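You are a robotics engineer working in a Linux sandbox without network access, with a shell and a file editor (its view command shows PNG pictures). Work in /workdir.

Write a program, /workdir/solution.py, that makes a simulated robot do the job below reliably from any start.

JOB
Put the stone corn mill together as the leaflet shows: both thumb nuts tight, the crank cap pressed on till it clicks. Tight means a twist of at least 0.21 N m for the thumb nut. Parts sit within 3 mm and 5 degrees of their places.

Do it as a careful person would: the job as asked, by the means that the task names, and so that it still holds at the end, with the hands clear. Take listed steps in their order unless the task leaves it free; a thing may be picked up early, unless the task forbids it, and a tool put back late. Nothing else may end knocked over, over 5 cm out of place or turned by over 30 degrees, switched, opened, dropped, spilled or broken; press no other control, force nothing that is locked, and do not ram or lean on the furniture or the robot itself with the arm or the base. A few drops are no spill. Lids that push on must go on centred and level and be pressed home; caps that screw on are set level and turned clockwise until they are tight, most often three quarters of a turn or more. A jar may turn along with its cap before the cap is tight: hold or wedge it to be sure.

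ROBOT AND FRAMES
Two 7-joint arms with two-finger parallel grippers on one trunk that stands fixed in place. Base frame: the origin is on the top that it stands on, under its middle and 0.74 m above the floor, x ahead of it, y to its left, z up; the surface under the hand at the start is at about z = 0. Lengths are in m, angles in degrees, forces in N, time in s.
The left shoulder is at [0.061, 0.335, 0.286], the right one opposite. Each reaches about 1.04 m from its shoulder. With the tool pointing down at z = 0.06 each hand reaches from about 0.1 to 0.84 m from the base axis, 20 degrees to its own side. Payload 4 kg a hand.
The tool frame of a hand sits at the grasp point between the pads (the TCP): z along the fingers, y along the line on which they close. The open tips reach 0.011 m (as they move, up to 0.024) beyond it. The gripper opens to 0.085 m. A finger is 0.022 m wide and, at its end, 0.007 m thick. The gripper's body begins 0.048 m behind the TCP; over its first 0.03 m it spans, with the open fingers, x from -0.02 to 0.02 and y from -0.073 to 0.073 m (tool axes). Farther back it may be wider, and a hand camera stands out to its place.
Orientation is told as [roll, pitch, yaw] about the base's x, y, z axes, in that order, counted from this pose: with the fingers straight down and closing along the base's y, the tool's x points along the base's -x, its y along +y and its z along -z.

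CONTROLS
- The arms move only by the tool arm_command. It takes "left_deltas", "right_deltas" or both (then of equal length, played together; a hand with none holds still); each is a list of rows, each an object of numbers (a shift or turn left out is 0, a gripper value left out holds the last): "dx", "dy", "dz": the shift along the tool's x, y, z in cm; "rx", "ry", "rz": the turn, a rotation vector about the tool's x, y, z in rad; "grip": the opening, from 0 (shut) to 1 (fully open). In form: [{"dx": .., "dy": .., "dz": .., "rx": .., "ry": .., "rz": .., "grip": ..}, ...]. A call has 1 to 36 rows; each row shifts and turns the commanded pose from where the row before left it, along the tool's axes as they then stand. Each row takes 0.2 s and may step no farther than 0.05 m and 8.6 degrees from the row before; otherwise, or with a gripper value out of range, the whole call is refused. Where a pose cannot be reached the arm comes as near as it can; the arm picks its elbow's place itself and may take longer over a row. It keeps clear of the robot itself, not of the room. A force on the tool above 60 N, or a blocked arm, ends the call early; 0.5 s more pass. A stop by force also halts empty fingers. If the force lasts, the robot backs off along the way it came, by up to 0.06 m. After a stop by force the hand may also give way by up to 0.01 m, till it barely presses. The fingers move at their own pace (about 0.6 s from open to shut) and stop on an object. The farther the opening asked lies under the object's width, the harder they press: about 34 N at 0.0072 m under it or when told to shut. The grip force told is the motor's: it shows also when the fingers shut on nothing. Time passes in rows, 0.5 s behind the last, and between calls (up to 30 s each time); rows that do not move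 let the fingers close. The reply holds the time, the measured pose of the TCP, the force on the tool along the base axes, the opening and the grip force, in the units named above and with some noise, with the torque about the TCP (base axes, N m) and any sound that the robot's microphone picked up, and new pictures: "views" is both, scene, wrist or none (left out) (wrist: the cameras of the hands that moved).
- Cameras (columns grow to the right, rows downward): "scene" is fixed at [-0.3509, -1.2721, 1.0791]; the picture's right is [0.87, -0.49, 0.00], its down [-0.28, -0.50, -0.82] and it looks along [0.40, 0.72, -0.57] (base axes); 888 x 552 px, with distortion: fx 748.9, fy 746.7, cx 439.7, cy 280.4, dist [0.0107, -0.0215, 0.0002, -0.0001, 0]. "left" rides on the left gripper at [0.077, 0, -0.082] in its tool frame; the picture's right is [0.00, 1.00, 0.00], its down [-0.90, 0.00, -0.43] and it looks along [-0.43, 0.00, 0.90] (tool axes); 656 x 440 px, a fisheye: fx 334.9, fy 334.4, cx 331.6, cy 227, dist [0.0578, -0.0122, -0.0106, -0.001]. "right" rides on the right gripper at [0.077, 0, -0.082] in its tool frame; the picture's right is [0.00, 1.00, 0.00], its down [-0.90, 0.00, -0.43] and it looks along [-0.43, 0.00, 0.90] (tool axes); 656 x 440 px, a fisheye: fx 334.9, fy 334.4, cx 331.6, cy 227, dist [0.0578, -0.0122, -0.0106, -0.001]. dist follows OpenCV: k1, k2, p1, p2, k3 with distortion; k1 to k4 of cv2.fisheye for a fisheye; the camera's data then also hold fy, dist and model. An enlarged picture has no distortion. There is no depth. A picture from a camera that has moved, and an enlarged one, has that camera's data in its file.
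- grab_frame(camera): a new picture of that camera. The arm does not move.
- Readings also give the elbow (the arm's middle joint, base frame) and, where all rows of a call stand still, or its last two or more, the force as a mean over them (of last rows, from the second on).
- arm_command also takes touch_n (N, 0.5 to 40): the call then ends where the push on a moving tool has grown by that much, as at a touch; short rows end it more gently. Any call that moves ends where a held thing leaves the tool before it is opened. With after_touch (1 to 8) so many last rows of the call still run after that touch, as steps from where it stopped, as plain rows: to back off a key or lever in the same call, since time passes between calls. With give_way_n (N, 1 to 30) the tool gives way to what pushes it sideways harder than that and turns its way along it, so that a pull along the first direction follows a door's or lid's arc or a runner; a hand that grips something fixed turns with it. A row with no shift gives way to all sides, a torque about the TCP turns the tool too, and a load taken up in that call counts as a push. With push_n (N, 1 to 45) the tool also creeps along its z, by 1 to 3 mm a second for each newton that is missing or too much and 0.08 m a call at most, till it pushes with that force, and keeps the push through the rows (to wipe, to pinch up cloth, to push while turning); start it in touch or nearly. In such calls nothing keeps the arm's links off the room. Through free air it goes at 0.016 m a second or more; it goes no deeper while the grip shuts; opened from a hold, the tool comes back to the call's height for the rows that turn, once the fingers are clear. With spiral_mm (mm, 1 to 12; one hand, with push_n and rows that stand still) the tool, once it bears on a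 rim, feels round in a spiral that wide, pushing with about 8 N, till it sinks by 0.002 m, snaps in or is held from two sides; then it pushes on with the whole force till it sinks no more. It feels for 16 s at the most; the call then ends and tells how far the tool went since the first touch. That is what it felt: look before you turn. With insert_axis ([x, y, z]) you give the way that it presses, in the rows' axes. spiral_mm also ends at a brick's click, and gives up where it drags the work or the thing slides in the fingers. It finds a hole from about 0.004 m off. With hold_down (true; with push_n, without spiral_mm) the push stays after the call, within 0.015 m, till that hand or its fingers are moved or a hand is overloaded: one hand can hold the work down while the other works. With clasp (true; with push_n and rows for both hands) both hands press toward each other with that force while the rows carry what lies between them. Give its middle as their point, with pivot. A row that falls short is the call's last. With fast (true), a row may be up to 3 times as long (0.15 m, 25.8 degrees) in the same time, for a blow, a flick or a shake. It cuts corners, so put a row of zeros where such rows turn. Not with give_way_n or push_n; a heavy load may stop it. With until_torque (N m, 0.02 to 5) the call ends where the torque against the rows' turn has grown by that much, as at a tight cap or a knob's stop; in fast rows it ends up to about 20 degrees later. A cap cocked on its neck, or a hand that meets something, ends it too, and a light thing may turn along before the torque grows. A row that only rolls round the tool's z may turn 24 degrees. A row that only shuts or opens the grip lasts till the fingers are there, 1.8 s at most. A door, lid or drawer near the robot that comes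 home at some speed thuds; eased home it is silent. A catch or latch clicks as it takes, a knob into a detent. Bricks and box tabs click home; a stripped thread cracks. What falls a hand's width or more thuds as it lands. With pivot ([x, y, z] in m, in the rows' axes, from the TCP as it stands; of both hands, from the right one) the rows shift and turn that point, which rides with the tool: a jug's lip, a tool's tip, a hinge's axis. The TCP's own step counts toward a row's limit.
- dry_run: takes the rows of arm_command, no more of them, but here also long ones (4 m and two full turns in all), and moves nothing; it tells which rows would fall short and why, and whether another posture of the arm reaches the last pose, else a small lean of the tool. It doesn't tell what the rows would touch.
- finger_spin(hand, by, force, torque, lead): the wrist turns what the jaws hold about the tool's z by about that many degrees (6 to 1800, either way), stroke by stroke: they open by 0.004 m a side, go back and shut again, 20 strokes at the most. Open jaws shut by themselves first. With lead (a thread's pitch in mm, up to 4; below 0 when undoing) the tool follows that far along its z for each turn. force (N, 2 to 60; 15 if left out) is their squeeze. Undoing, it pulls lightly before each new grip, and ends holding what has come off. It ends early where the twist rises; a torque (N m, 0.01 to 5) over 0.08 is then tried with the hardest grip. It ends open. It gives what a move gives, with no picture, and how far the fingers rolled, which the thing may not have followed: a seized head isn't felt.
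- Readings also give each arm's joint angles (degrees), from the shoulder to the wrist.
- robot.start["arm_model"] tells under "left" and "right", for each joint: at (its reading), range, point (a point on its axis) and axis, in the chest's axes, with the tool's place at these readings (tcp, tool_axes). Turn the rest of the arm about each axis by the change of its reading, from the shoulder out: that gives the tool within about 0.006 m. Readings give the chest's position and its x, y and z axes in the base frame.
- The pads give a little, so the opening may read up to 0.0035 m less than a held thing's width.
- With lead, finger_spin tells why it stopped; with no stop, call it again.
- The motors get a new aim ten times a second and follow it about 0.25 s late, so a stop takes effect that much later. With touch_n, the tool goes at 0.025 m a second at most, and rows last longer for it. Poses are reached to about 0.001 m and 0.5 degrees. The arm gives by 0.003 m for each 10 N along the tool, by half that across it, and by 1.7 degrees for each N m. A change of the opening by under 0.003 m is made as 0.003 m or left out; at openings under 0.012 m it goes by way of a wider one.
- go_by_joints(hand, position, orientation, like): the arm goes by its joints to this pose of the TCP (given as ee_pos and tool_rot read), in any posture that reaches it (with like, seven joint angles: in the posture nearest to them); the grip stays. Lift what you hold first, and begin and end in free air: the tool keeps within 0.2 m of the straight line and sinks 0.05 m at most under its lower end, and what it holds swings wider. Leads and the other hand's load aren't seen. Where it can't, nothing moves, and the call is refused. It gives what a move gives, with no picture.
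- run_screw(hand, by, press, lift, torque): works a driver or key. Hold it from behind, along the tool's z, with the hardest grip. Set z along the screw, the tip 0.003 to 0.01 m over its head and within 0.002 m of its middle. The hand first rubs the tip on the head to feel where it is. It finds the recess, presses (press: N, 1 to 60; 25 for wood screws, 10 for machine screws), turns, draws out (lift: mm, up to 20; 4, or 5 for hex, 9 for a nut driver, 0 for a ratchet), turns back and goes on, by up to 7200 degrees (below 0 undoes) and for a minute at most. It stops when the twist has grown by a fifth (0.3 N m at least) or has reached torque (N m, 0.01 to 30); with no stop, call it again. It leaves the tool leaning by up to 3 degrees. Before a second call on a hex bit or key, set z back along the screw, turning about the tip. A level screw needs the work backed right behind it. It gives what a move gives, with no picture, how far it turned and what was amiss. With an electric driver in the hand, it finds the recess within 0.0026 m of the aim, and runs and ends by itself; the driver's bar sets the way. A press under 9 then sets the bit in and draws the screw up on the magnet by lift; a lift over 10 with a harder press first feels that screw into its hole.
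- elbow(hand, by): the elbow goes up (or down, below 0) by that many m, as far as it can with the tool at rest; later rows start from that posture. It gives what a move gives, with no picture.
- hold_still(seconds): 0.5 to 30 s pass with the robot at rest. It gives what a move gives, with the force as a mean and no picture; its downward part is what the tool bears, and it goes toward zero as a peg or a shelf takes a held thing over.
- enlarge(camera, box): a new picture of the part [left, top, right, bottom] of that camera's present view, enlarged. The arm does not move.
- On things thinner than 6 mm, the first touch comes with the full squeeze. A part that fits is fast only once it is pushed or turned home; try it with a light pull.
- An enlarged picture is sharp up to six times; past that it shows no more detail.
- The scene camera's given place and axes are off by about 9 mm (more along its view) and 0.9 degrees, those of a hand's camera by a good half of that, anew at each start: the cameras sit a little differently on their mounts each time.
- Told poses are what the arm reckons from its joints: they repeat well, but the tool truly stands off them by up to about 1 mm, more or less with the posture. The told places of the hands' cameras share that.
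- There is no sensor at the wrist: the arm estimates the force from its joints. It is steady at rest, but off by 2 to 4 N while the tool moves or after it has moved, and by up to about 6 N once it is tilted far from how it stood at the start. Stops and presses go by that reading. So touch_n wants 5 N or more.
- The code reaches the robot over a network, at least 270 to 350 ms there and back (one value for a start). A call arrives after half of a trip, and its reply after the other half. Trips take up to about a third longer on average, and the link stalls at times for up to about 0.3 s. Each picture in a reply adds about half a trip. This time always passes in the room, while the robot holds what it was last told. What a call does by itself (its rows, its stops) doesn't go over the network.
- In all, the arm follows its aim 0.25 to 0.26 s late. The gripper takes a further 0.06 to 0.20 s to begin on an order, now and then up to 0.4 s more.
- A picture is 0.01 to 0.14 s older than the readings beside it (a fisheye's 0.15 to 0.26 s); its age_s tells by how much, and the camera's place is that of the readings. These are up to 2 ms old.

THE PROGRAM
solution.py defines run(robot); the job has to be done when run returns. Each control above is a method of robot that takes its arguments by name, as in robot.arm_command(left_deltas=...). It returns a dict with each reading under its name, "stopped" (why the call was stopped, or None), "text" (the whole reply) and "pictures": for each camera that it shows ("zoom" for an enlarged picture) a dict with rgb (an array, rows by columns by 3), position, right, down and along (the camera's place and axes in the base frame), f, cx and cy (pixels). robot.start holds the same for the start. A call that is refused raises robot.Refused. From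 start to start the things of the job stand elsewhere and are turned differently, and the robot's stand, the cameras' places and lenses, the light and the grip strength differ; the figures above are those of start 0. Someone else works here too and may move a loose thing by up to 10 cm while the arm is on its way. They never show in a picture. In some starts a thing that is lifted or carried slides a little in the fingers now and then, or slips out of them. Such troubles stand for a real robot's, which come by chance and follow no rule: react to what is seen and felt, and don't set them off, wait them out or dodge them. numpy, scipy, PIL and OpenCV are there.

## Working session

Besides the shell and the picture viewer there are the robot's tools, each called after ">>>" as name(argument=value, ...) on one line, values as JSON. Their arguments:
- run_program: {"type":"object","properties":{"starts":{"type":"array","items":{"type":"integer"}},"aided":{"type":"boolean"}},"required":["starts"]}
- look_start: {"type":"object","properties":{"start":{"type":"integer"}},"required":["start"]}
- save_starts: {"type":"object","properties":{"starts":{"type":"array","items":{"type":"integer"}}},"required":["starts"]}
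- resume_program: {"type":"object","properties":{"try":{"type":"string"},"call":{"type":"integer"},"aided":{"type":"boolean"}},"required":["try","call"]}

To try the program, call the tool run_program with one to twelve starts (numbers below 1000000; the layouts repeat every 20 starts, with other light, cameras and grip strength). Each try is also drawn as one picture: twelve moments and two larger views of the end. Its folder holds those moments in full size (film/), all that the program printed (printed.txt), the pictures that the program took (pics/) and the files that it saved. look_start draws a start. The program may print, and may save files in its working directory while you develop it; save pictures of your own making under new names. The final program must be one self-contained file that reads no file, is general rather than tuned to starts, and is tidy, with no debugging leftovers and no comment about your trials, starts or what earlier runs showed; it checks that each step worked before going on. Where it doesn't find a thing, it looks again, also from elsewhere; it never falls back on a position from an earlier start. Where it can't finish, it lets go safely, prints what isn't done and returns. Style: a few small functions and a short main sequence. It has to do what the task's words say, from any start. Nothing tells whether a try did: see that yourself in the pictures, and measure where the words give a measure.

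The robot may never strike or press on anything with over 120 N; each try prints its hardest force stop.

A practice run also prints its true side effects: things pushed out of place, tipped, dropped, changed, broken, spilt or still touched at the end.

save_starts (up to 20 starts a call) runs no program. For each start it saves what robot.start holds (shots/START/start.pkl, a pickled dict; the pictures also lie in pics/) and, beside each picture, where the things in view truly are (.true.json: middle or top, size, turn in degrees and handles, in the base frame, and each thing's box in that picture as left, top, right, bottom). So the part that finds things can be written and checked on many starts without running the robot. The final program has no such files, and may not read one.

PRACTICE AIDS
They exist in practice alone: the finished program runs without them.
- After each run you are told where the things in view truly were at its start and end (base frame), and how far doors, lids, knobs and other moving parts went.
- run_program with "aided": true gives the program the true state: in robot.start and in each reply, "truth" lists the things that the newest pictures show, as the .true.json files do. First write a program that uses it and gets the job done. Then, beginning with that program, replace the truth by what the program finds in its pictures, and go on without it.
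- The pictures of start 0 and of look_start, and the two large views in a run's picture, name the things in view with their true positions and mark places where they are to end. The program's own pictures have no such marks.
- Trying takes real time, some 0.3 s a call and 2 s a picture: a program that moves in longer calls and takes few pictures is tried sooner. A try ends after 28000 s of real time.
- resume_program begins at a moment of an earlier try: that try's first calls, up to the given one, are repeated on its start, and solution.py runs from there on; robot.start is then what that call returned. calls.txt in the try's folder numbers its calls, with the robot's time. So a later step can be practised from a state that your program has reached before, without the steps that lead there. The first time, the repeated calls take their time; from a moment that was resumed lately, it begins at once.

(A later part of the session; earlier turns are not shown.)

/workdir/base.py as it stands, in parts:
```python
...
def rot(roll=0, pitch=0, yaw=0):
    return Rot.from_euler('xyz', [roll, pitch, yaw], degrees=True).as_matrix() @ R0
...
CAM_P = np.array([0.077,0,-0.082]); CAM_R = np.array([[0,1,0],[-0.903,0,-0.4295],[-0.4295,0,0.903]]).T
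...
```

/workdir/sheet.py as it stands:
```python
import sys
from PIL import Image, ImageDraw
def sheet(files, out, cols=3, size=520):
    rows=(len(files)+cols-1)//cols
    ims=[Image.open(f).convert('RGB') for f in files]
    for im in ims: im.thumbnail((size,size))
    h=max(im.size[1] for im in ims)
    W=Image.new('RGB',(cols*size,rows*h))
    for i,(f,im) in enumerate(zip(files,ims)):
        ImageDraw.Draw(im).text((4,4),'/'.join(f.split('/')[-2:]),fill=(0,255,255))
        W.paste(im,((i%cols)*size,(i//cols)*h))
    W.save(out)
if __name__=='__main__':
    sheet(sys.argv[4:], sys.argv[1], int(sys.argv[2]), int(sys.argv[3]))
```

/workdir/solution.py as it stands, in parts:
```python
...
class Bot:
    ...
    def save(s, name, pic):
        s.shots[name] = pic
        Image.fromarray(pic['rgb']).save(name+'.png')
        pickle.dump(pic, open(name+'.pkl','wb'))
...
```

View /workdir/v/a.png

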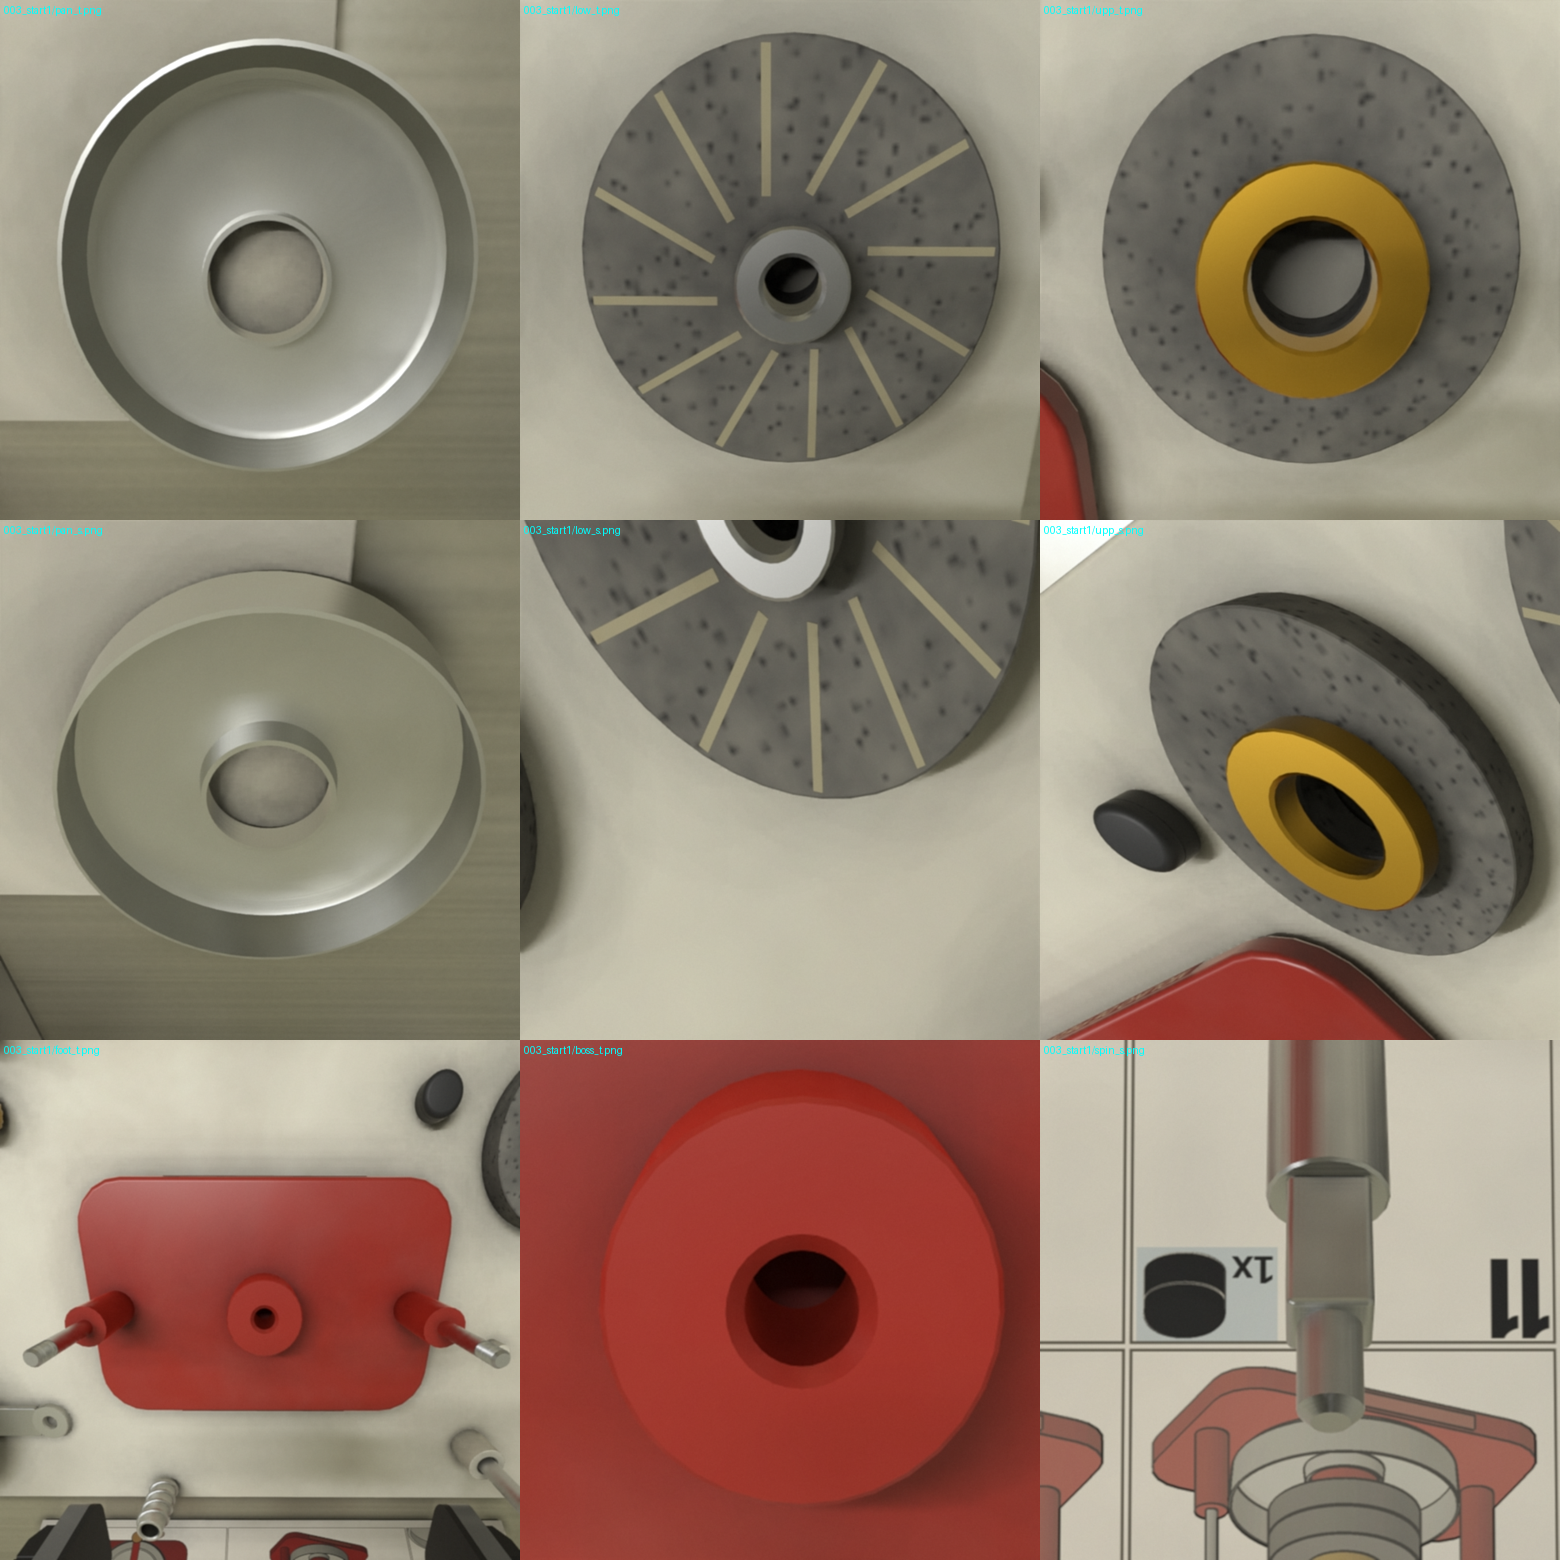

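View /workdir/v/b.png

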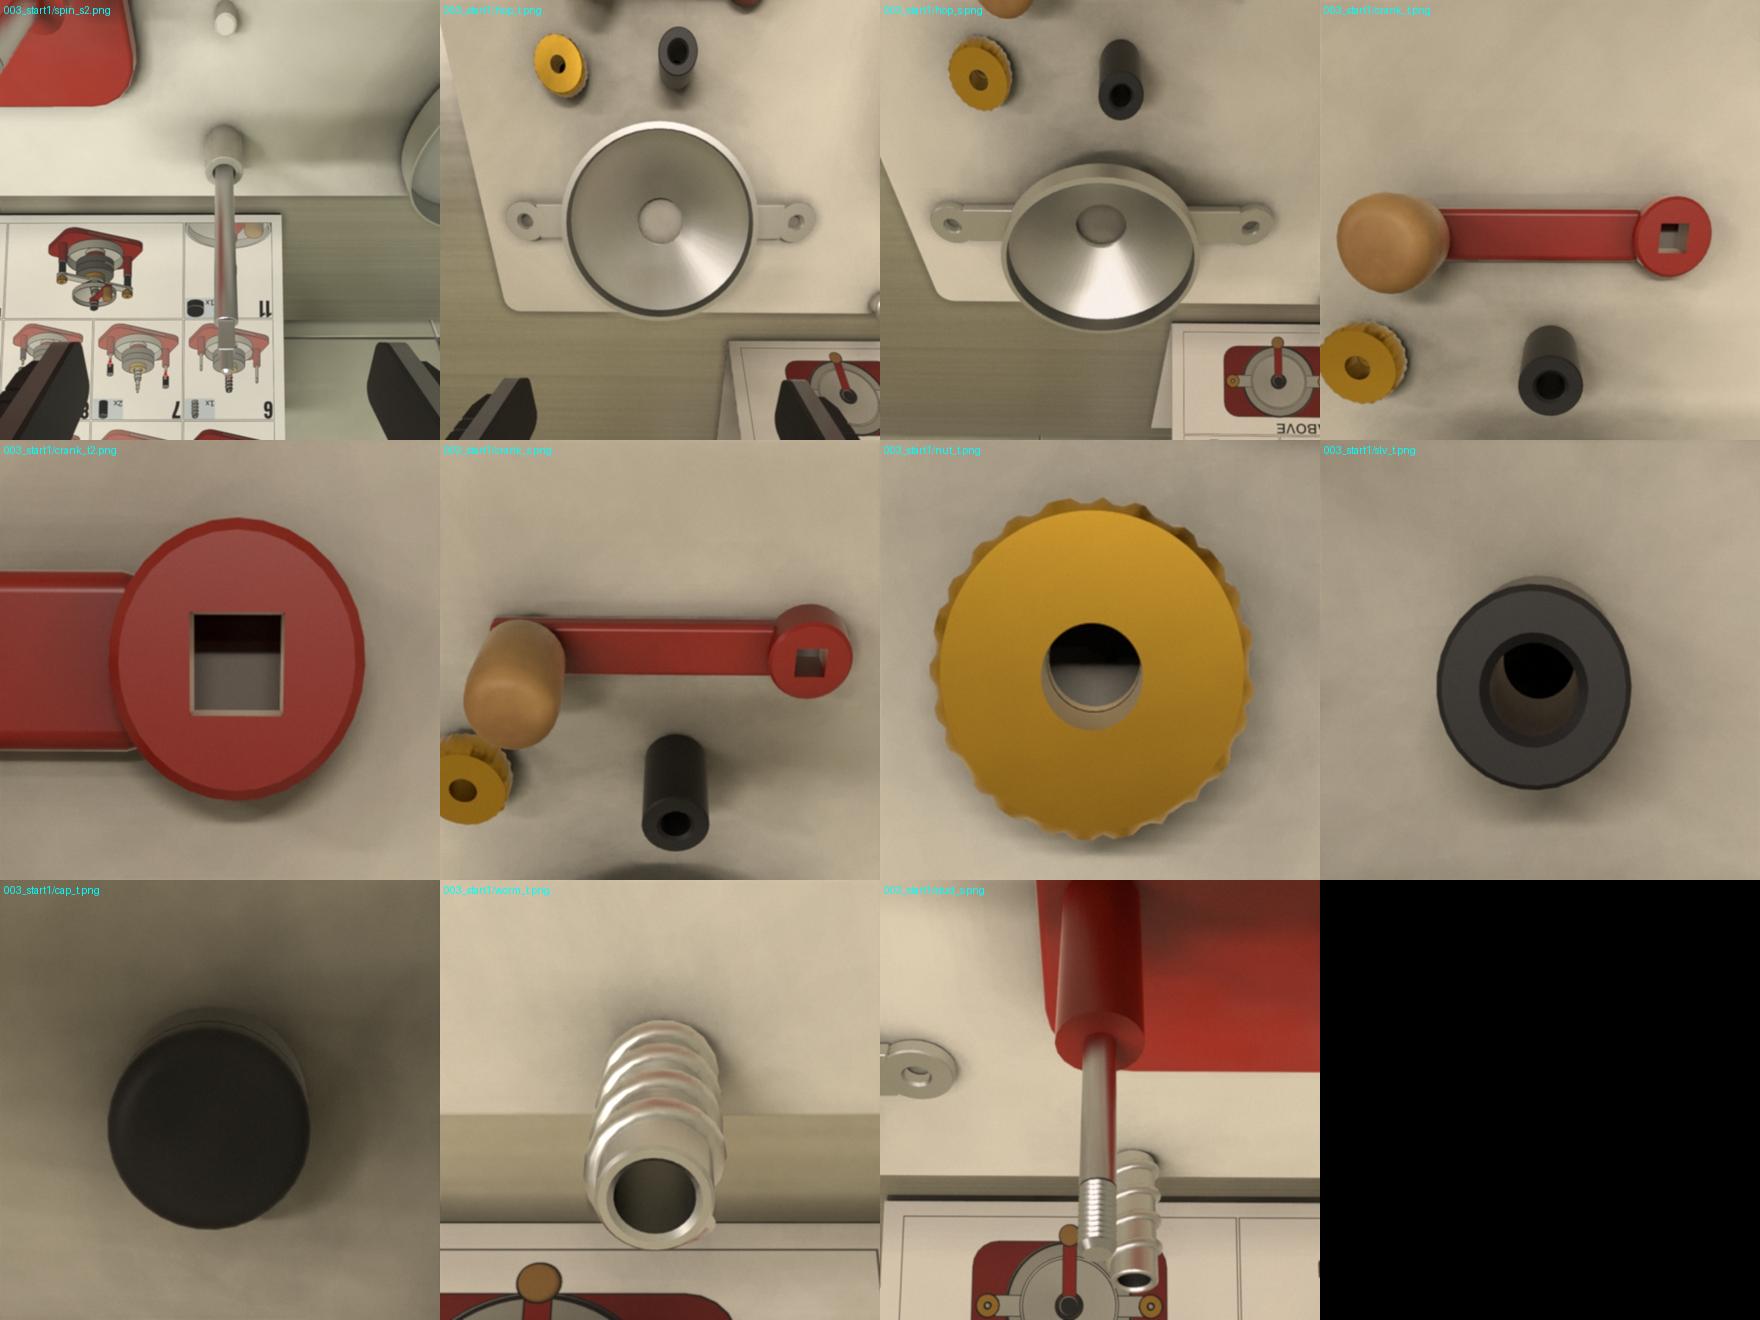

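```bash
cd /workdir; ls runs/003_start1/film; python3 -c "
import pickle
for s in range(20):
    d=pickle.load(open(f'shots/{s}/start.pkl','rb'))
    print(s,d['left_joint angles'],d['left_elbow'],d['right_joint angles'],d['right_elbow'], [ (round(p['f']),p['rgb'].shape[:2]) for c,p in d['pictures'].items() if c!='scene'])
"
```

```text
00_0s.png
01_11s.png
02_24s.png
03_35s.png
04_46s.png
05_58s.png
06_65s.png
07_76s.png
08_89s.png
09_103s.png
10_117s.png
11_125s.png
0 [8.1, 21.3, -28.6, 87.7, 10.4, 73.6, 141.9] [0.2092, 0.3152, 0.679] [-32.5, 33.1, -70.0, 88.6, 31.4, 80.4, 140.1] [0.245, -0.459, 0.6421] [(335, (440, 656)), (335, (440, 656))]
1 [6.4, 19.4, -29.6, 84.7, 9.6, 78.5, 143.6] [0.1962, 0.3211, 0.6839] [120.0, -32.6, 73.9, 104.1, 31.3, 86.5, 129.0] [0.179, -0.517, 0.644] [(335, (440, 656)), (335, (440, 656))]
2 [-36.1, 31.8, -70.6, 91.2, 30.6, 78.7, 142.3] [0.229, 0.465, 0.647] [-23.4, 29.0, -57.4, 84.3, 24.5, 80.1, 145.0] [0.24, -0.4171, 0.6561] [(335, (440, 656)), (335, (440, 656))]
3 [-11.5, 20.8, -29.3, 92.3, 10.7, 69.6, 160.0] [0.202, 0.365, 0.6798] [-0.4, 22.0, -38.1, 91.4, 14.0, 71.4, 140.0] [0.2141, -0.3382, 0.677] [(335, (440, 656)), (335, (440, 656))]
4 [-5.1, 12.7, -33.3, 87.3, 7.0, 82.1, 151.5] [0.1481, 0.344, 0.6969] [-28.4, 29.2, -63.7, 83.2, 26.1, 83.6, 144.7] [0.2319, -0.4329, 0.6559] [(335, (440, 656)), (335, (440, 656))]
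5 [6.8, 18.8, -29.7, 80.0, 9.2, 83.6, 143.8] [0.192, 0.3201, 0.6849] [-42.4, 28.6, -78.2, 81.6, 28.0, 91.7, 146.8] [0.198, -0.47, 0.6581] [(335, (440, 656)), (335, (440, 656))]
6 [0.3, 17.7, -35.5, 81.3, 10.2, 84.3, 144.5] [0.1841, 0.336, 0.6879] [-40.4, 32.7, -80.0, 84.8, 32.1, 89.0, 141.6] [0.2218, -0.4821, 0.643] [(335, (440, 656)), (335, (440, 656))]
7 [-35.0, 18.3, -69.7, 93.0, 17.4, 80.8, 143.3] [0.158, 0.41, 0.6869] [-7.2, 21.0, -43.8, 94.0, 15.4, 71.2, 140.4] [0.2051, -0.355, 0.68] [(335, (440, 656)), (335, (440, 656))]
8 [17.6, 36.5, -49.7, 56.5, 27.2, 97.2, 122.6] [0.2968, 0.2629, 0.6271] [30.3, 24.3, 62.4, 89.7, -21.9, 79.2, -145.7] [0.2189, -0.2471, 0.6671] [(335, (440, 656)), (335, (440, 656))]
9 [4.1, 21.7, -33.7, 88.3, 12.3, 73.7, 140.6] [0.2121, 0.3259, 0.678] [-9.0, 18.0, -44.2, 88.9, 12.7, 78.3, 143.7] [0.183, -0.357, 0.6872] [(335, (440, 656)), (335, (440, 656))]
10 [4.3, 23.6, -36.6, 86.4, 14.3, 74.7, 137.7] [0.225, 0.324, 0.673] [-24.0, 31.5, -63.7, 80.5, 28.1, 84.8, 141.5] [0.253, -0.426, 0.6473] [(335, (440, 656)), (335, (440, 656))]
11 [-37.4, 25.2, -80.4, 93.9, 25.0, 82.3, 134.4] [0.1911, 0.4438, 0.669] [5.2, 22.8, -34.6, 86.0, 13.1, 75.2, 138.9] [0.219, -0.3219, 0.675] [(335, (440, 656)), (335, (440, 656))]
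12 [1.2, 23.2, -37.6, 91.1, 14.8, 70.8, 138.4] [0.2218, 0.3331, 0.6739] [-35.4, 19.9, -74.3, 87.6, 19.1, 87.0, 141.0] [0.1658, -0.418, 0.6839] [(335, (440, 656)), (335, (440, 656))]
13 [-59.9, 30.7, -87.9, 96.7, 30.9, 83.1, 148.2] [0.1548, 0.5169, 0.6512] [40.9, 16.7, -3.0, 80.6, 0.9, 82.8, 136.2] [0.1552, -0.255, 0.6891] [(335, (440, 656)), (335, (440, 656))]
14 [57.6, 21.9, 77.6, 93.0, -21.6, 82.6, -158.1] [0.1559, 0.1981, 0.6741] [0.5, 21.8, -37.1, 91.0, 13.8, 71.8, 140.1] [0.212, -0.3349, 0.678] [(335, (440, 656)), (335, (440, 656))]
15 [-1.8, 12.1, -25.9, 97.8, 5.6, 71.4, 154.6] [0.1451, 0.3389, 0.6982] [-4.8, 19.8, -42.0, 87.8, 13.4, 77.6, 141.5] [0.198, -0.3481, 0.683] [(335, (440, 656)), (335, (440, 656))]
16 [-40.8, 31.4, -65.7, 92.1, 29.4, 75.7, 150.8] [0.2159, 0.477, 0.6482] [27.4, 13.4, -15.9, 86.0, 3.7, 81.2, 136.7] [0.1482, -0.2909, 0.695] [(335, (440, 656)), (335, (440, 656))]
17 [-3.6, 18.6, -37.4, 92.5, 11.7, 72.8, 144.1] [0.1901, 0.3452, 0.6859] [-44.3, 36.0, -85.5, 89.4, 35.9, 87.8, 138.4] [0.2249, -0.5071, 0.6301] [(335, (440, 656)), (335, (440, 656))]
18 [-37.1, 30.0, -83.8, 97.9, 30.4, 80.1, 128.4] [0.217, 0.4631, 0.653] [-9.4, 17.3, -45.2, 84.0, 12.3, 83.7, 144.1] [0.1781, -0.357, 0.689] [(335, (440, 656)), (335, (440, 656))]
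19 [-17.1, 21.8, 23.2, 87.7, -8.8, 72.3, -138.6] [0.2101, 0.3819, 0.6761] [51.1, 22.6, 4.8, 76.3, -1.9, 81.2, 133.6] [0.166, -0.2071, 0.6738] [(335, (440, 656)), (335, (440, 656))]
```

View /workdir/runs/003_start1/film.png

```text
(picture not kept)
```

```bash
cd /workdir; ls -l --time-style=full-iso runs/003_start1/solution.py runs/003_start1/film.png runs/003_start1/pan_t.png solution.py runs/003_start1/calls.txt; python3 -c "
import pickle,numpy as np,cv2
from PIL import Image
for s in (1,11,17):
    p=pickle.load(open(f'shots/{s}/start.pkl','rb'))['pictures']['scene']
    xs=np.arange(1.1,-0.3,-0.002); ys=np.arange(0.9,-0.9,-0.002)
    X,Y=np.meshgrid(xs,ys,indexing='ij'); P=np.stack([X,Y,0*X],-1)-p['position']
    u=p['f']*(P@p['right'])/(P@p['along'])+p['cx']; v=p['fy']*(P@p['down'])/(P@p['along'])+p['cy']
    im=cv2.remap(p['rgb'],u.astype('f4'),v.astype('f4'),cv2.INTER_LINEAR)
    for y in np.arange(-0.8,0.9,0.1): c=int((0.9-y)/0.002); cv2.line(im,(c,0),(c,12),(0,255,255)); cv2.putText(im,f'{y:.1f}',(c-12,26),0,0.4,(0,255,255))
    for x in np.arange(-0.2,1.1,0.1): c=int((1.1-x)/0.002); cv2.line(im,(0,c),(12,c),(0,255,255)); cv2.putText(im,f'{x:.1f}',(14,c+4),0,0.4,(0,255,255))
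    Image.fromarray(im).save(f'v/top{s}.png')
"; python3 sheet.py v/a.png 2 900 v/top1.png v/top17.png
```

```text
-rw-r--r-- 1 agent agent    1728 1970-01-01 00:00:00.000000000 +0000 runs/003_start1/calls.txt
-rw-r--r-- 1 agent agent 1525323 1970-01-01 00:00:00.000000000 +0000 runs/003_start1/film.png
-rw-r--r-- 1 agent agent  386351 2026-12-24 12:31:59.980997313 +0000 runs/003_start1/pan_t.png
-rw-r--r-- 1 agent agent    5340 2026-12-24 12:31:54.023982063 +0000 runs/003_start1/solution.py
-rw-r--r-- 1 agent agent    5340 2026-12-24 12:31:35.379033224 +0000 solution.py
```

View /workdir/v/a.png

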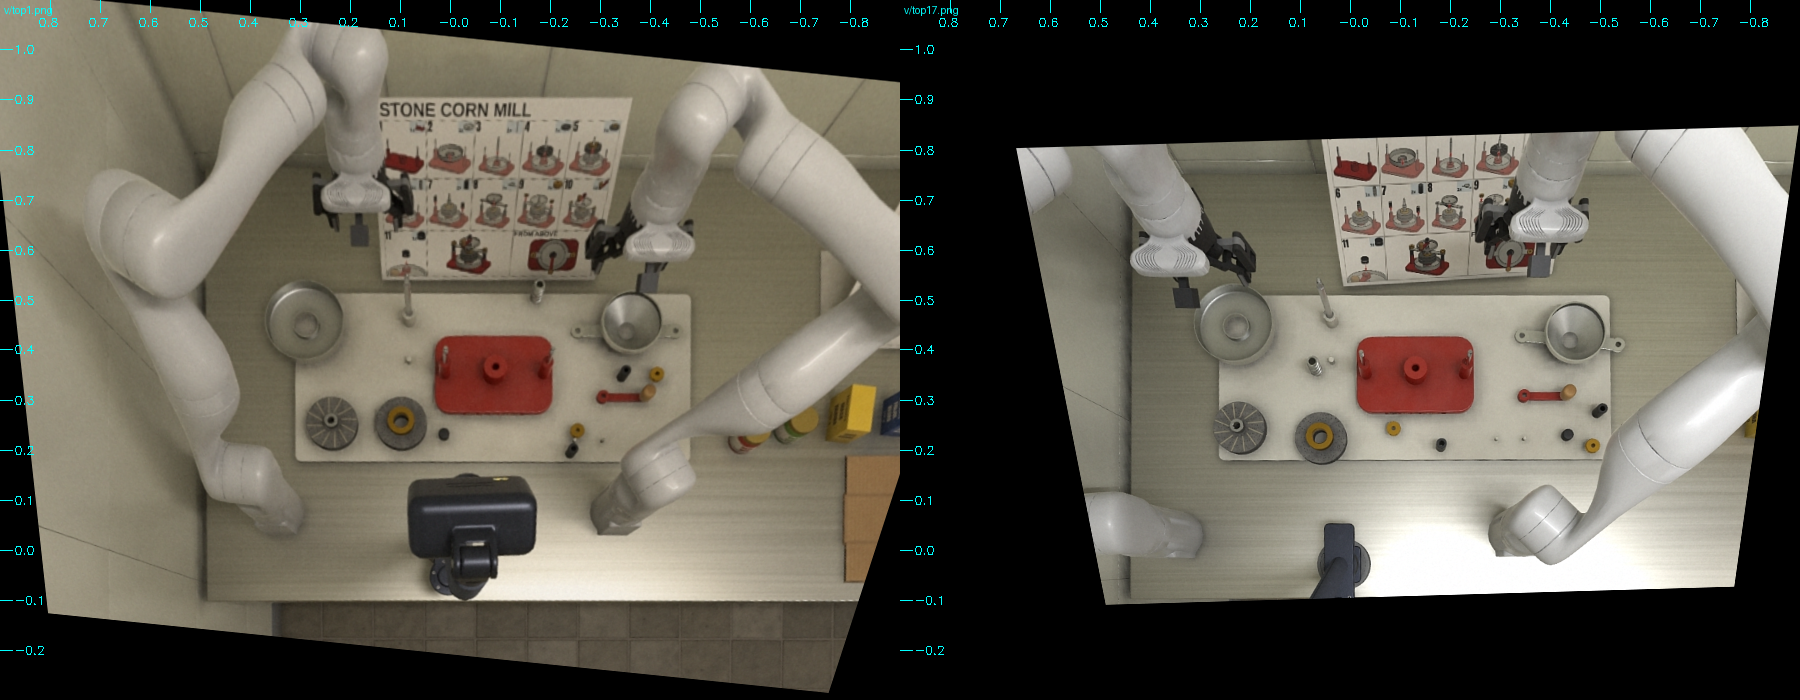

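```bash
cd /workdir; python3 -c "
import pickle,numpy as np
np.set_printoptions(precision=4,suppress=True,linewidth=200)
from base import *
for s in range(0,20,3):
    d=pickle.load(open(f'shots/{s}/start.pkl','rb'))
    for h in ('left','right'):
        m=d['arm_model'][h]; p=d['pictures'][h]
        R=rot(*d[h+'_tool_rot']); C=np.stack([p['right'],p['down'],p['along']],1)
        pts=np.array(m['point'])
        print(s,h,R.T@(p['position']-d[h+'_ee_pos']),(R.T@C)[:,2],p['f'],p['fy'],p['cx'],p['cy'],p['dist'],np.linalg.norm(pts[3]-pts[1]).round(4),np.linalg.norm(pts[5]-pts[3]).round(4),np.linalg.norm(pts[5]-m['tcp']).round(4))
"
```

```text
0 left [ 0.0778  0.0001 -0.0822] [-0.4291  0.0012  0.9032] 334.9 334.4 331.6 227.0 [ 0.0578 -0.0122 -0.0106 -0.001 ] 0.4208 0.3144 0.3095
0 right [ 0.0765 -0.0005 -0.0814] [-0.4295  0.0003  0.903 ] 334.9 334.4 331.6 227.0 [ 0.0578 -0.0122 -0.0106 -0.001 ] 0.4208 0.3145 0.3095
3 left [ 0.0774  0.001  -0.0821] [-0.43   -0.0007  0.9028] 334.9 334.4 331.6 227.0 [ 0.0578 -0.0122 -0.0106 -0.001 ] 0.4208 0.3144 0.3095
3 right [ 0.0772 -0.0007 -0.0815] [-0.4293 -0.0019  0.9031] 334.9 334.4 331.6 227.0 [ 0.0578 -0.0122 -0.0106 -0.001 ] 0.4208 0.3144 0.3095
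6 left [ 0.0779 -0.0005 -0.0823] [-0.4302  0.0008  0.9028] 334.9 334.4 331.6 227.0 [ 0.0578 -0.0122 -0.0106 -0.001 ] 0.4208 0.3144 0.3095
6 right [ 0.0766 -0.0001 -0.0815] [-0.4312  0.001   0.9022] 334.9 334.4 331.6 227.0 [ 0.0578 -0.0122 -0.0106 -0.001 ] 0.4208 0.3144 0.3095
9 left [ 0.078   0.0001 -0.082 ] [-0.4307  0.0007  0.9025] 334.9 334.4 331.6 227.0 [ 0.0578 -0.0122 -0.0106 -0.001 ] 0.4208 0.3144 0.3095
9 right [ 0.0767 -0.0005 -0.0816] [-0.4303  0.0007  0.9026] 334.9 334.4 331.6 227.0 [ 0.0578 -0.0122 -0.0106 -0.001 ] 0.4208 0.3145 0.3095
12 left [ 0.0775  0.0005 -0.0822] [-0.4296 -0.0003  0.9031] 334.9 334.4 331.6 227.0 [ 0.0578 -0.0122 -0.0106 -0.001 ] 0.4208 0.3144 0.3095
12 right [ 0.077  -0.0011 -0.0814] [-0.4308  0.0006  0.9025] 334.9 334.4 331.6 227.0 [ 0.0578 -0.0122 -0.0106 -0.001 ] 0.4209 0.3144 0.3095
15 left [ 0.0766 -0.0009 -0.0822] [-0.4294  0.0002  0.9031] 334.9 334.4 331.6 227.0 [ 0.0578 -0.0122 -0.0106 -0.001 ] 0.4208 0.3144 0.3095
15 right [ 0.0763  0.0006 -0.0816] [-0.4289 -0.0003  0.9033] 334.9 334.4 331.6 227.0 [ 0.0578 -0.0122 -0.0106 -0.001 ] 0.4209 0.3144 0.3095
18 left [ 0.0766  0.0007 -0.0821] [-0.4292 -0.0015  0.9032] 334.9 334.4 331.6 227.0 [ 0.0578 -0.0122 -0.0106 -0.001 ] 0.4208 0.3145 0.3095
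18 right [ 0.0776 -0.0001 -0.0815] [-0.4303 -0.0011  0.9027] 334.9 334.4 331.6 227.0 [ 0.0578 -0.0122 -0.0106 -0.001 ] 0.4208 0.3144 0.3095
```

```bash
cd /workdir; python3 -c "
import pickle,numpy as np,re
np.set_printoptions(precision=4,suppress=True,linewidth=200)
from base import *
L=[l for l in open('runs/003_start1/printed.txt') if l.startswith('move')]
P=[]
for l in L:
    a=re.findall(r'\[([^\]]*)\]',l); P.append((l.split()[1],np.array(eval(a[1])),rot(*eval(a[2]))))
import glob
for f in sorted(glob.glob('runs/003_start1/*.pkl')):
    p=pickle.load(open(f,'rb')); C=np.stack([p['right'],p['down'],p['along']],1)
    h,t,R=min(P,key=lambda x:np.linalg.norm(x[1]+x[2]@CAM_P-p['position']))
    print(h,f[-14:],R.T@(p['position']-t),(R.T@C)[:,2],(R.T@C)[:,0],p['f'],p['age_s'])
"
```

```text
left rt1/boss_t.pkl [ 0.0781  0.0007 -0.0816] [-0.4298  0.0023  0.9029] [ 0.0018  1.     -0.0017] 2255.5 0.189
right art1/cap_t.pkl [ 0.0768 -0.0008 -0.0815] [-0.4305  0.0014  0.9026] [ 0.0011  1.     -0.001 ] 2003.1 0.195
right t1/crank_s.pkl [ 0.0768 -0.0008 -0.0815] [-0.4303  0.002   0.9028] [ 0.0009  1.     -0.0019] 1418.7 0.211
right t1/crank_t.pkl [ 0.0775 -0.0008 -0.0817] [-0.4325  0.0012  0.9016] [ 0.0005  1.     -0.0009] 724.4 0.202
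right 1/crank_t2.pkl [ 0.0769 -0.0007 -0.0817] [-0.4303  0.0017  0.9027] [ 0.0012  1.     -0.0014] 2181.7 0.205
left rt1/foot_t.pkl [ 0.0776  0.0004 -0.082 ] [-0.4296  0.0008  0.903 ] [ 0.0006  1.     -0.0006] 517.4 0.165
right art1/hop_s.pkl [ 0.0769 -0.0008 -0.0817] [-0.4309  0.0011  0.9023] [-0.0011  1.     -0.0019] 654.0 0.204
right art1/hop_t.pkl [ 0.0771 -0.0008 -0.0815] [-0.4306  0.001   0.9025] [ 0.0003  1.     -0.001 ] 463.9 0.178
left art1/low_s.pkl [ 0.0773 -0.0002 -0.0824] [-0.4291  0.0015  0.9033] [ 0.0007  1.     -0.0013] 1199.6 0.165
left art1/low_t.pkl [ 0.0776  0.0007 -0.0817] [-0.4319  0.0013  0.9021] [ 0.0002  1.     -0.0013] 856.6 0.163
right art1/nut_t.pkl [ 0.076  -0.0008 -0.0812] [-0.431   0.0021  0.9024] [ 0.0003  1.     -0.0022] 2360.6 0.198
left art1/pan_s.pkl [ 0.0772  0.0004 -0.0825] [-0.4297  0.      0.9029] [-0.0003  1.     -0.0001] 824.9 0.165
left art1/pan_t.pkl [ 0.0778  0.0007 -0.0821] [-0.4315  0.0013  0.9021] [ 0.0008  1.     -0.001 ] 659.9 0.163
right art1/slv_t.pkl [ 0.0771 -0.0007 -0.0813] [-0.4315  0.0008  0.9021] [-0.001   1.     -0.0013] 1837.7 0.19
left rt1/spin_s.pkl [ 0.0772  0.0005 -0.0822] [-0.4292  0.0008  0.9032] [-0.0004  1.     -0.0011] 2062.2 0.178
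left t1/spin_s2.pkl [ 0.0776  0.0005 -0.0823] [-0.4297  0.0003  0.9029] [-0.0001  1.     -0.0004] 541.8 0.185
right rt1/stud_s.pkl [ 0.0765 -0.0005 -0.0819] [-0.4291  0.0031  0.9033] [ 0.0001  1.     -0.0034] 1262.5 0.184
left art1/upp_s.pkl [ 0.0774 -0.0002 -0.0824] [-0.4299  0.0013  0.9029] [ 0.0006  1.     -0.0012] 837.2 0.165
left art1/upp_t.pkl [ 0.0778  0.0005 -0.0817] [-0.4299  0.0008  0.9029] [ 0.0003  1.     -0.0007] 856.1 0.179
right rt1/worm_t.pkl [ 0.0772 -0.0007 -0.082 ] [-0.4298  0.0015  0.9029] [-0.0002  1.     -0.0018] 1369.7 0.191
```

```bash
cd /workdir; cat > k0.py <<'EOF'
import pickle
import cv2
import numpy as np
from PIL import Image
from scipy.spatial.transform import Rotation as Rot
np.set_printoptions(precision=4, suppress=True, linewidth=200)

def frame(at=(0, 0, 0), turn=(0, 0, 0)):
    T = np.eye(4)
    T[:3, :3], T[:3, 3] = Rot.from_rotvec(np.array(turn, float)).as_matrix(), at
    return T

def standing(at, yaw=0.0):
    return frame(at, (0, 0, np.radians(yaw)))

def tool(at, facing, tilt=0.0):
    return standing(at, facing) @ frame(turn=(0, np.radians(tilt), 0)) @ np.diag([1.0, -1, -1, 1])

def apply(T, points):
    return np.asarray(points) @ T[:3, :3].T + T[:3, 3]

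def raised(T, by):
    return frame((0, 0, by)) @ T

def heading(T):
    return np.degrees(np.arctan2(T[1, 0], T[0, 0]))

def wrap(a, period=360.0):
    return (a + period / 2) % period - period / 2

def turn_of(T):
    return Rot.from_matrix(T[:3, :3]).as_rotvec()

inv = np.linalg.inv
MOUNT = frame((0.077, 0, -0.082), (0, -np.radians(25.5), 0)) @ standing((0, 0, 0), 90)

class View:
    def __init__(self, pic):
        self.pic = pic
        self.told = np.eye(4)
        self.told[:3, :3] = Rot.from_matrix(np.stack([pic['right'], pic['down'], pic['along']], 1)).as_matrix()
        self.told[:3, 3] = pic['position']
    def pixels(self, X):
        p = self.pic
        x, y, z = np.moveaxis(X, -1, 0)
        if p.get('model') == 'fisheye':
            r = np.hypot(x, y) + 1e-12
            a = np.arctan2(r, z)
            s = a * np.polyval([*p['dist'][::-1], 1], a * a) / r
        else:
            s = 1 / np.maximum(z, 1e-6)
        return np.stack([p['f'] * x * s + p['cx'], p.get('fy', p['f']) * y * s + p['cy']], -1)

class Hand:
    def __init__(self, robot, side):
        self.robot, self.side, self.reply = robot, side, robot.start
        self.sign = 1 if side == 'left' else -1
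        self.shoulder = np.array([0.06, 0.33 * self.sign, 0.286])
        self.lens = View(robot.start['pictures'][side])
    def read(self, name):
        return np.array(self.reply[f'{self.side}_{name}'])
    @property
    def pose(self):
        T = frame(self.read('ee_pos'))
        T[:3, :3] = Rot.from_euler('xyz', self.read('tool_rot'), degrees=True).as_matrix() @ np.diag([-1, 1, -1])
        return T
    def posture(self, T):
        reach = apply(T, (0, 0, -0.3095)) - self.shoulder
        far, upper, fore = np.linalg.norm(reach), 0.4208, 0.3144
        far_ = np.clip(far, 0.15, 0.735)
        swing = np.arctan2(reach[1], reach[0])
        lean = np.arccos(reach[2] / far) - np.arccos((upper ** 2 + far_ ** 2 - fore ** 2) / (2 * upper * far_))
        bend = np.pi - np.arccos((upper ** 2 + fore ** 2 - far_ ** 2) / (2 * upper * fore))
        a, b, c = (Rot.from_euler('ZY', [swing, lean + bend]).inv() * Rot.from_matrix(T[:3, :3])).as_euler('ZYZ')
        s = self.sign
        return wrap(np.degrees([-s * swing, lean, 0, bend, s * a, b, s * (c + np.pi)]))
    def log(self, what, T=None):
        e = '' if T is None else f'err {(self.pose[:3,3]-T[:3,3])*1000} {np.degrees(turn_of(self.pose@inv(T))).round(2)}'
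        print(f"[{self.reply['clock']}] {self.side} {what} {self.read('ee_pos')} {e} F{self.read('ft_force')} M{self.read('moment')} w{self.read('width')} q{self.read('joint angles')} {self.reply['stopped'] or ''}")
    def send(self, rows, **options):
        for i in range(0, len(rows), 36):
            self.reply = self.robot.arm_command(**{self.side + '_deltas': rows[i:i + 36]}, **options)
            if self.reply['stopped']:
                break
        return self.reply['stopped']
    def line(self, A, B, step):
        ends = [wrap(heading(T) - np.degrees(np.arctan2(*(T[:3, 3] - self.shoulder)[1::-1]))) + np.degrees(np.arctan2(*(T[:3, 3] - self.shoulder)[1::-1])) for T in (A, B)]
        spin = ends[1] - ends[0]
        rest = turn_of(inv(A) @ standing((0, 0, 0), -spin) @ B)
        n = int(max(np.linalg.norm(B[:3, 3] - A[:3, 3]) / step, (abs(spin) + np.degrees(np.linalg.norm(rest))) / 8)) + 1
        out = []
        for f in np.arange(1, n + 1) / n:
            T = standing((0, 0, 0), spin * f) @ A @ frame(turn=rest * f)
            T[:3, 3] = A[:3, 3] + f * (B[:3, 3] - A[:3, 3])
            out.append(T)
        return out
    def rows(self, goals, step=0.04):
        path = [self.pose]
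        for G in goals:
            path += self.line(path[-1], G, step)
        steps = [inv(a) @ b for a, b in zip(path, path[1:])]
        return [dict(zip(('dx', 'dy', 'dz', 'rx', 'ry', 'rz'), map(float, [*S[:3, 3] * 100, *turn_of(S)]))) for S in steps]
    def move(self, *goals, step=0.04, **options):
        s = self.send(self.rows(goals, step) + [{}], **options)
        self.log('move', goals[-1])
        return s
    def joints(self, T):
        rpy = Rot.from_matrix(T[:3, :3] @ np.diag([-1, 1, -1])).as_euler('xyz', degrees=True)
        self.reply = self.robot.go_by_joints(hand=self.side, position=T[:3, 3].tolist(), orientation=rpy.tolist(), like=self.posture(T).tolist())
        self.log('joints', T); print('    like', self.posture(T).round())
    def travel(self, T, height=0.25):
        A = self.pose
        return self.move(raised(A, max(0, height - A[2, 3])), raised(T, max(0, height - T[2, 3])), T)
    def settle(self, T, tol=0.0003):
        for _ in range(4):
            if np.linalg.norm(self.pose[:3, 3] - T[:3, 3]) < tol:
                break
            self.move(T)
    def grip(self, width):
        self.send([{'grip': float(np.clip(width / 0.085, 0, 1))}, {}]); self.log(f'grip {width}')
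    def look(self, at, radius, name=None):
        X = apply(inv(self.pose @ MOUNT), at)
        (u, v), w = self.lens.pixels(X), max(30, radius / np.linalg.norm(X) * self.lens.pic['f'])
        box = [int(b) for b in np.clip([u - w, v - w, u + w, v + w], 0, [656, 440] * 2)]
        pic = self.robot.enlarge(camera=self.side, box=box)['pictures']['zoom']
        if name: self.save(name, pic)
        return View(pic)
    def save(self, name, pic):
        pic = dict(pic, tool=self.pose, side=self.side, width=float(self.read('width')), q=self.read('joint angles'))
        pickle.dump(pic, open(name + '.pkl', 'wb')); Image.fromarray(pic['rgb']).save(name + '.png')

def viewing(at, facing, far, tilt=0, off=18):
    "tool pose from which the camera sees `at` from that far, `off` degrees off the tool's axis"
    T = tool((0, 0, 0), facing, tilt); a = np.radians(off)
    return tool(np.array(at) - apply(T, MOUNT[:3, 3] + far * np.array([-np.sin(a), 0, np.cos(a)])), facing, tilt)
EOF
cat > ex3.py <<'EOF'
def run(robot):
    L, R = Hand(robot, 'left'), Hand(robot, 'right')
    T = {}
    for t in robot.start['truth']: T.setdefault(t['name'], []).append(np.array(t['centre']))
    foot = T['mill foot'][0]*[1,1,0]
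    parkL = tool((0.40, 0.30, 0.34), 0); parkR = tool((0.40, -0.40, 0.34), 0)
    R.joints(parkR); L.joints(parkL)
    print(L.reply['text'])
    for h in (L, R): h.save('park_'+h.side, robot.grab_frame(camera=h.side)['pictures'][h.side])
    def views(h, name, at, rad, specs):
        for i, (facing, far, tilt, off) in enumerate(specs):
            P = viewing(at, facing, far, tilt, off)
            q = h.posture(P)
            if q[3] > 142 or abs(q[5]) > 112: print('skip', name, i, q); continue
            h.travel(P, 0.22); h.look(at, rad, f'{name}_{h.side}{i}')
    boss = foot + [0,0,0.056]
    for h, az in ((L,-50),(R,45)):
        for i,(f,far,tilt,off) in enumerate([(az,0.22,0,18),(az+90,0.22,0,18),(az-90,0.22,0,18),(az+140,0.3,0,0),(az,0.22,25,18),(az-50,0.3,0,30)]):
            h.travel(viewing(boss, f, far, tilt, off), 0.2)
            h.look(boss, 0.035, f'boss_{h.side}{i}')
            h.look(boss+[0,0,0.03], 0.14, f'foot_{h.side}{i}')
        h.travel(parkL if h is L else parkR)
    views(L, 'pan', T['masa pan'][0], 0.09, [(0,0.22,0,15),(-90,0.22,20,20)])
    views(L, 'lower', T['lower millstone'][0], 0.06, [(-20,0.2,0,15),(-40,0.2,35,15)])
    views(L, 'upper', T['upper millstone'][0], 0.06, [(-20,0.2,0,15),(30,0.2,35,15)])
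    views(L, 'spindle', T['mill spindle'][0]+[0,0,0.065], 0.03, [(-60,0.16,0,25),(-90,0.14,40,25),(90,0.14,40,25)])
    L.look(T['mill spindle'][0], 0.11, 'spindlefull_left0')
    L.travel(parkL)
    views(R, 'hopper', T['mill hopper'][0], 0.125, [(0,0.24,0,15),(-20,0.22,35,20)])
    views(R, 'crank', T['mill crank'][0], 0.06, [(0,0.2,0,15),(-20,0.2,35,20)])
    views(R, 'nut', T['thumb nut'][0], 0.025, [(0,0.17,0,15),(-60,0.16,40,25)])
    views(R, 'sleeve', T['spacer sleeve'][0], 0.03, [(0,0.17,0,15),(-60,0.16,35,25)])
    views(R, 'cap', T['crank cap'][0], 0.025, [(90,0.17,0,15),(150,0.16,25,25)])
    views(R, 'worm', T['feed worm'][0], 0.04, [(90,0.17,0,15),(90,0.2,35,25)])
    # settle and touch
    spot = tool((0.42, -0.14, 0.06), 60)
    spot[:2,3] = foot[:2] + [0.12, -0.14]
    R.travel(spot); R.settle(spot, 0.0001)
    for w in (0.085, 0.05, 0.025, 0.0):
        R.grip(w)
        R.move(raised(spot, -0.05), step=0.004, touch_n=6); print(R.reply['text'].split('\n')[-1])
        R.move(spot)
    R.travel(tool((0.40,-0.15,0.25), 90)); R.grip(0.03)
    L.travel(tool((0.40,0.10,0.22), 90, 50))
    L.save('handview0', robot.grab_frame(camera='left')['pictures']['left'])
    L.look(R.pose[:3,3]+[0,0,0.07], 0.14, 'handview1')
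    R.move(tool((0.40,-0.15,0.25), 0))
    L.look(R.pose[:3,3]+[0,0,0.07], 0.14, 'handview2')
EOF
cat k0.py ex3.py > solution.py; python3 - <<'EOF'
exec(open('k0.py').read())
import types
d=pickle.load(open('shots/14/start.pkl','rb')); r=types.SimpleNamespace(start=d)
for s in ('left','right'):
    h=Hand(r,s); print(h.posture(h.pose).round(), h.read('joint angles')); print(inv(h.pose)@h.lens.told); print(h.pose)
print(MOUNT)
EOF
```

```text
[  3.  11.   0.  91.   0.  78. 177.] [  57.6   21.9   77.6   93.   -21.6   82.6 -158.1]
[[-0.     -0.9021 -0.4315  0.0767]
 [ 1.      0.0009 -0.0019  0.0014]
 [ 0.0021 -0.4315  0.9021 -0.0822]
 [ 0.      0.      0.      1.    ]]
[[-1.     -0.0017  0.      0.4473]
 [-0.0017  1.      0.      0.3083]
 [ 0.      0.     -1.      0.3215]
 [ 0.      0.      0.      1.    ]]
[ 27.  18.   0.  92.   0.  70. 153.] [  0.5  21.8 -37.1  91.   13.8  71.8 140.1]
[[ 0.0003 -0.9021 -0.4315  0.0796]
 [ 1.      0.0012 -0.0019 -0.0003]
 [ 0.0022 -0.4315  0.9021 -0.0804]
 [ 0.      0.      0.      1.    ]]
[[-1.     -0.0017  0.0017  0.4382]
 [-0.0017  1.     -0.0017 -0.1394]
 [-0.0017 -0.0017 -1.      0.2719]
 [ 0.      0.      0.      1.    ]]
[[ 0.     -0.9026 -0.4305  0.077 ]
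 [ 1.      0.      0.      0.    ]
 [ 0.     -0.4305  0.9026 -0.082 ]
 [ 0.      0.      0.      1.    ]]
```

```bash
cd /workdir; python3 - <<'EOF'
exec(open('k0.py').read())
import types
for k in range(20):
    d=pickle.load(open(f'shots/{k}/start.pkl','rb')); r=types.SimpleNamespace(start=d); o=[]
    for s in ('left','right'):
        h=Hand(r,s); E=inv(h.pose)@h.lens.told; m=d['arm_model'][s]
        o+=[((E[:3,3]-MOUNT[:3,3])*1000).round(1), np.degrees(turn_of(E@inv(MOUNT))).round(2), ((np.array(m['tcp'])@np.array(d['chest axes'])+d['chest position']-h.pose[:3,3])*1000).round(1)]
    print(k,*o)
EOF
```

```text
0 [ 0.8  0.1 -0.2] [-0.04  0.09 -0.07] [-0.   0.1  0.2] [-0.5 -0.5  0.6] [-0.02  0.06 -0.  ] [ 0.  -0.   0.1]
1 [ 0.7  0.4 -0.4] [-0.06  0.02 -0.06] [0.  0.1 0.4] [ 0.  -0.5  0.3] [-0.06 -0.   -0.01] [-0.1  0.   0.3]
2 [ 0.3 -0.7 -0.2] [ 0.04  0.09 -0.08] [-0.  -0.3  0.1] [-0.8 -0.4  0.4] [-0.02  0.05 -0.07] [-0.1 -0.3  0. ]
3 [ 0.4  1.  -0.1] [ 0.06  0.03 -0.04] [-0.1 -0.1 -0.1] [ 0.2 -0.7  0.5] [0.1  0.08 0.03] [-0.  -0.  -0.1]
4 [-0.1  0.8 -0.1] [-0.02 -0.01  0.07] [ 0.1 -0.1  0.2] [ 0.4 -0.5  0.4] [-0.05 -0.03  0.12] [ 0.2 -0.1  0.1]
5 [0.7 0.4 0. ] [-0.02  0.04 -0.07] [-0.1 -0.   0.3] [ 0.1 -0.6  0.3] [-0.    0.08  0.01] [-0.1 -0.   0.3]
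6 [ 0.9 -0.5 -0.3] [-0.03  0.02 -0.05] [-0.1  0.2  0.4] [-0.4 -0.1  0.5] [-0.06 -0.05  0.  ] [0.1 0.4 0.3]
7 [-1.  -0.3 -0.1] [ 0.03 -0.01 -0.04] [-0.3  0.1  0. ] [0.3 0.6 0.6] [-0.02 -0.04  0.03] [-0.2 -0.1  0. ]
8 [-1.1 -0.6  0. ] [-0.    0.07  0.01] [ 0.  -0.1  0.1] [0.1 0.9 0.5] [-0.01  0.06  0.02] [-0.1  0.1  0.1]
9 [ 1.   0.1 -0. ] [ 0.03 -0.01 -0.16] [-0.1  0.  -0.1] [-0.3 -0.5  0.4] [ 0.02  0.01 -0.15] [-0.1 -0.1  0. ]
10 [ 0.1 -0.6  0.2] [ 0.06 -0.02 -0.04] [ 0.1  0.2 -0.1] [-0.6  0.2  0.3] [ 0.07 -0.02 -0.03] [-0.2  0.1  0.2]
11 [ 0.3 -0.8  0.1] [ 0.11  0.1  -0.03] [-0.1 -0.1 -0.4] [-0.7  0.1  0.5] [0.09 0.06 0.02] [-0.3 -0.1 -0.4]
12 [ 0.5  0.5 -0.2] [-0.04  0.06  0.13] [ 0.  -0.  -0.1] [ 0.  -1.1  0.6] [-0.07 -0.02  0.06] [ 0.2 -0.  -0.2]
13 [-1.   0.6 -0. ] [0.03 0.09 0.05] [-0.1  0.1  0.1] [0.4 0.1 0.5] [0.02 0.06 0.08] [ 0.1 -0.1  0.1]
14 [-0.3  1.4 -0.2] [ 0.12 -0.07  0.  ] [0.1 0.1 0.3] [ 2.6 -0.3  1.6] [ 0.13 -0.07 -0.01] [ 0.2 -0.1  0.1]
15 [-0.4 -0.9 -0.2] [-0.07  0.07  0.11] [-0.2  0.1  0.3] [-0.7  0.6  0.4] [-0.    0.1   0.05] [-0.   0.2  0.1]
16 [ 1.  -0.3 -0.1] [ 0.05 -0.05 -0.12] [-0.1  0.1  0. ] [-0.7 -0.4  0.7] [ 0.08  0.03 -0.14] [-0.1  0.2 -0.1]
17 [-0.4 -0.9 -0.4] [ 0.05  0.06 -0.05] [0.  0.3 0.2] [-0.6  0.4  0.3] [0.01 0.05 0.04] [ 0.2 -0.   0. ]
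18 [-0.4  0.7 -0.1] [ 0.14  0.08 -0.1 ] [ 0.  -0.2  0. ] [ 0.6 -0.1  0.5] [ 0.09  0.01 -0.03] [-0.1  0.   0. ]
19 [-0.8 -0.8 -0. ] [-0.02  0.03  0.01] [-0.1 -0.1 -0.1] [-0.2  0.7  0.3] [-0.04  0.01  0.01] [-0.2 -0.1  0.1]
```

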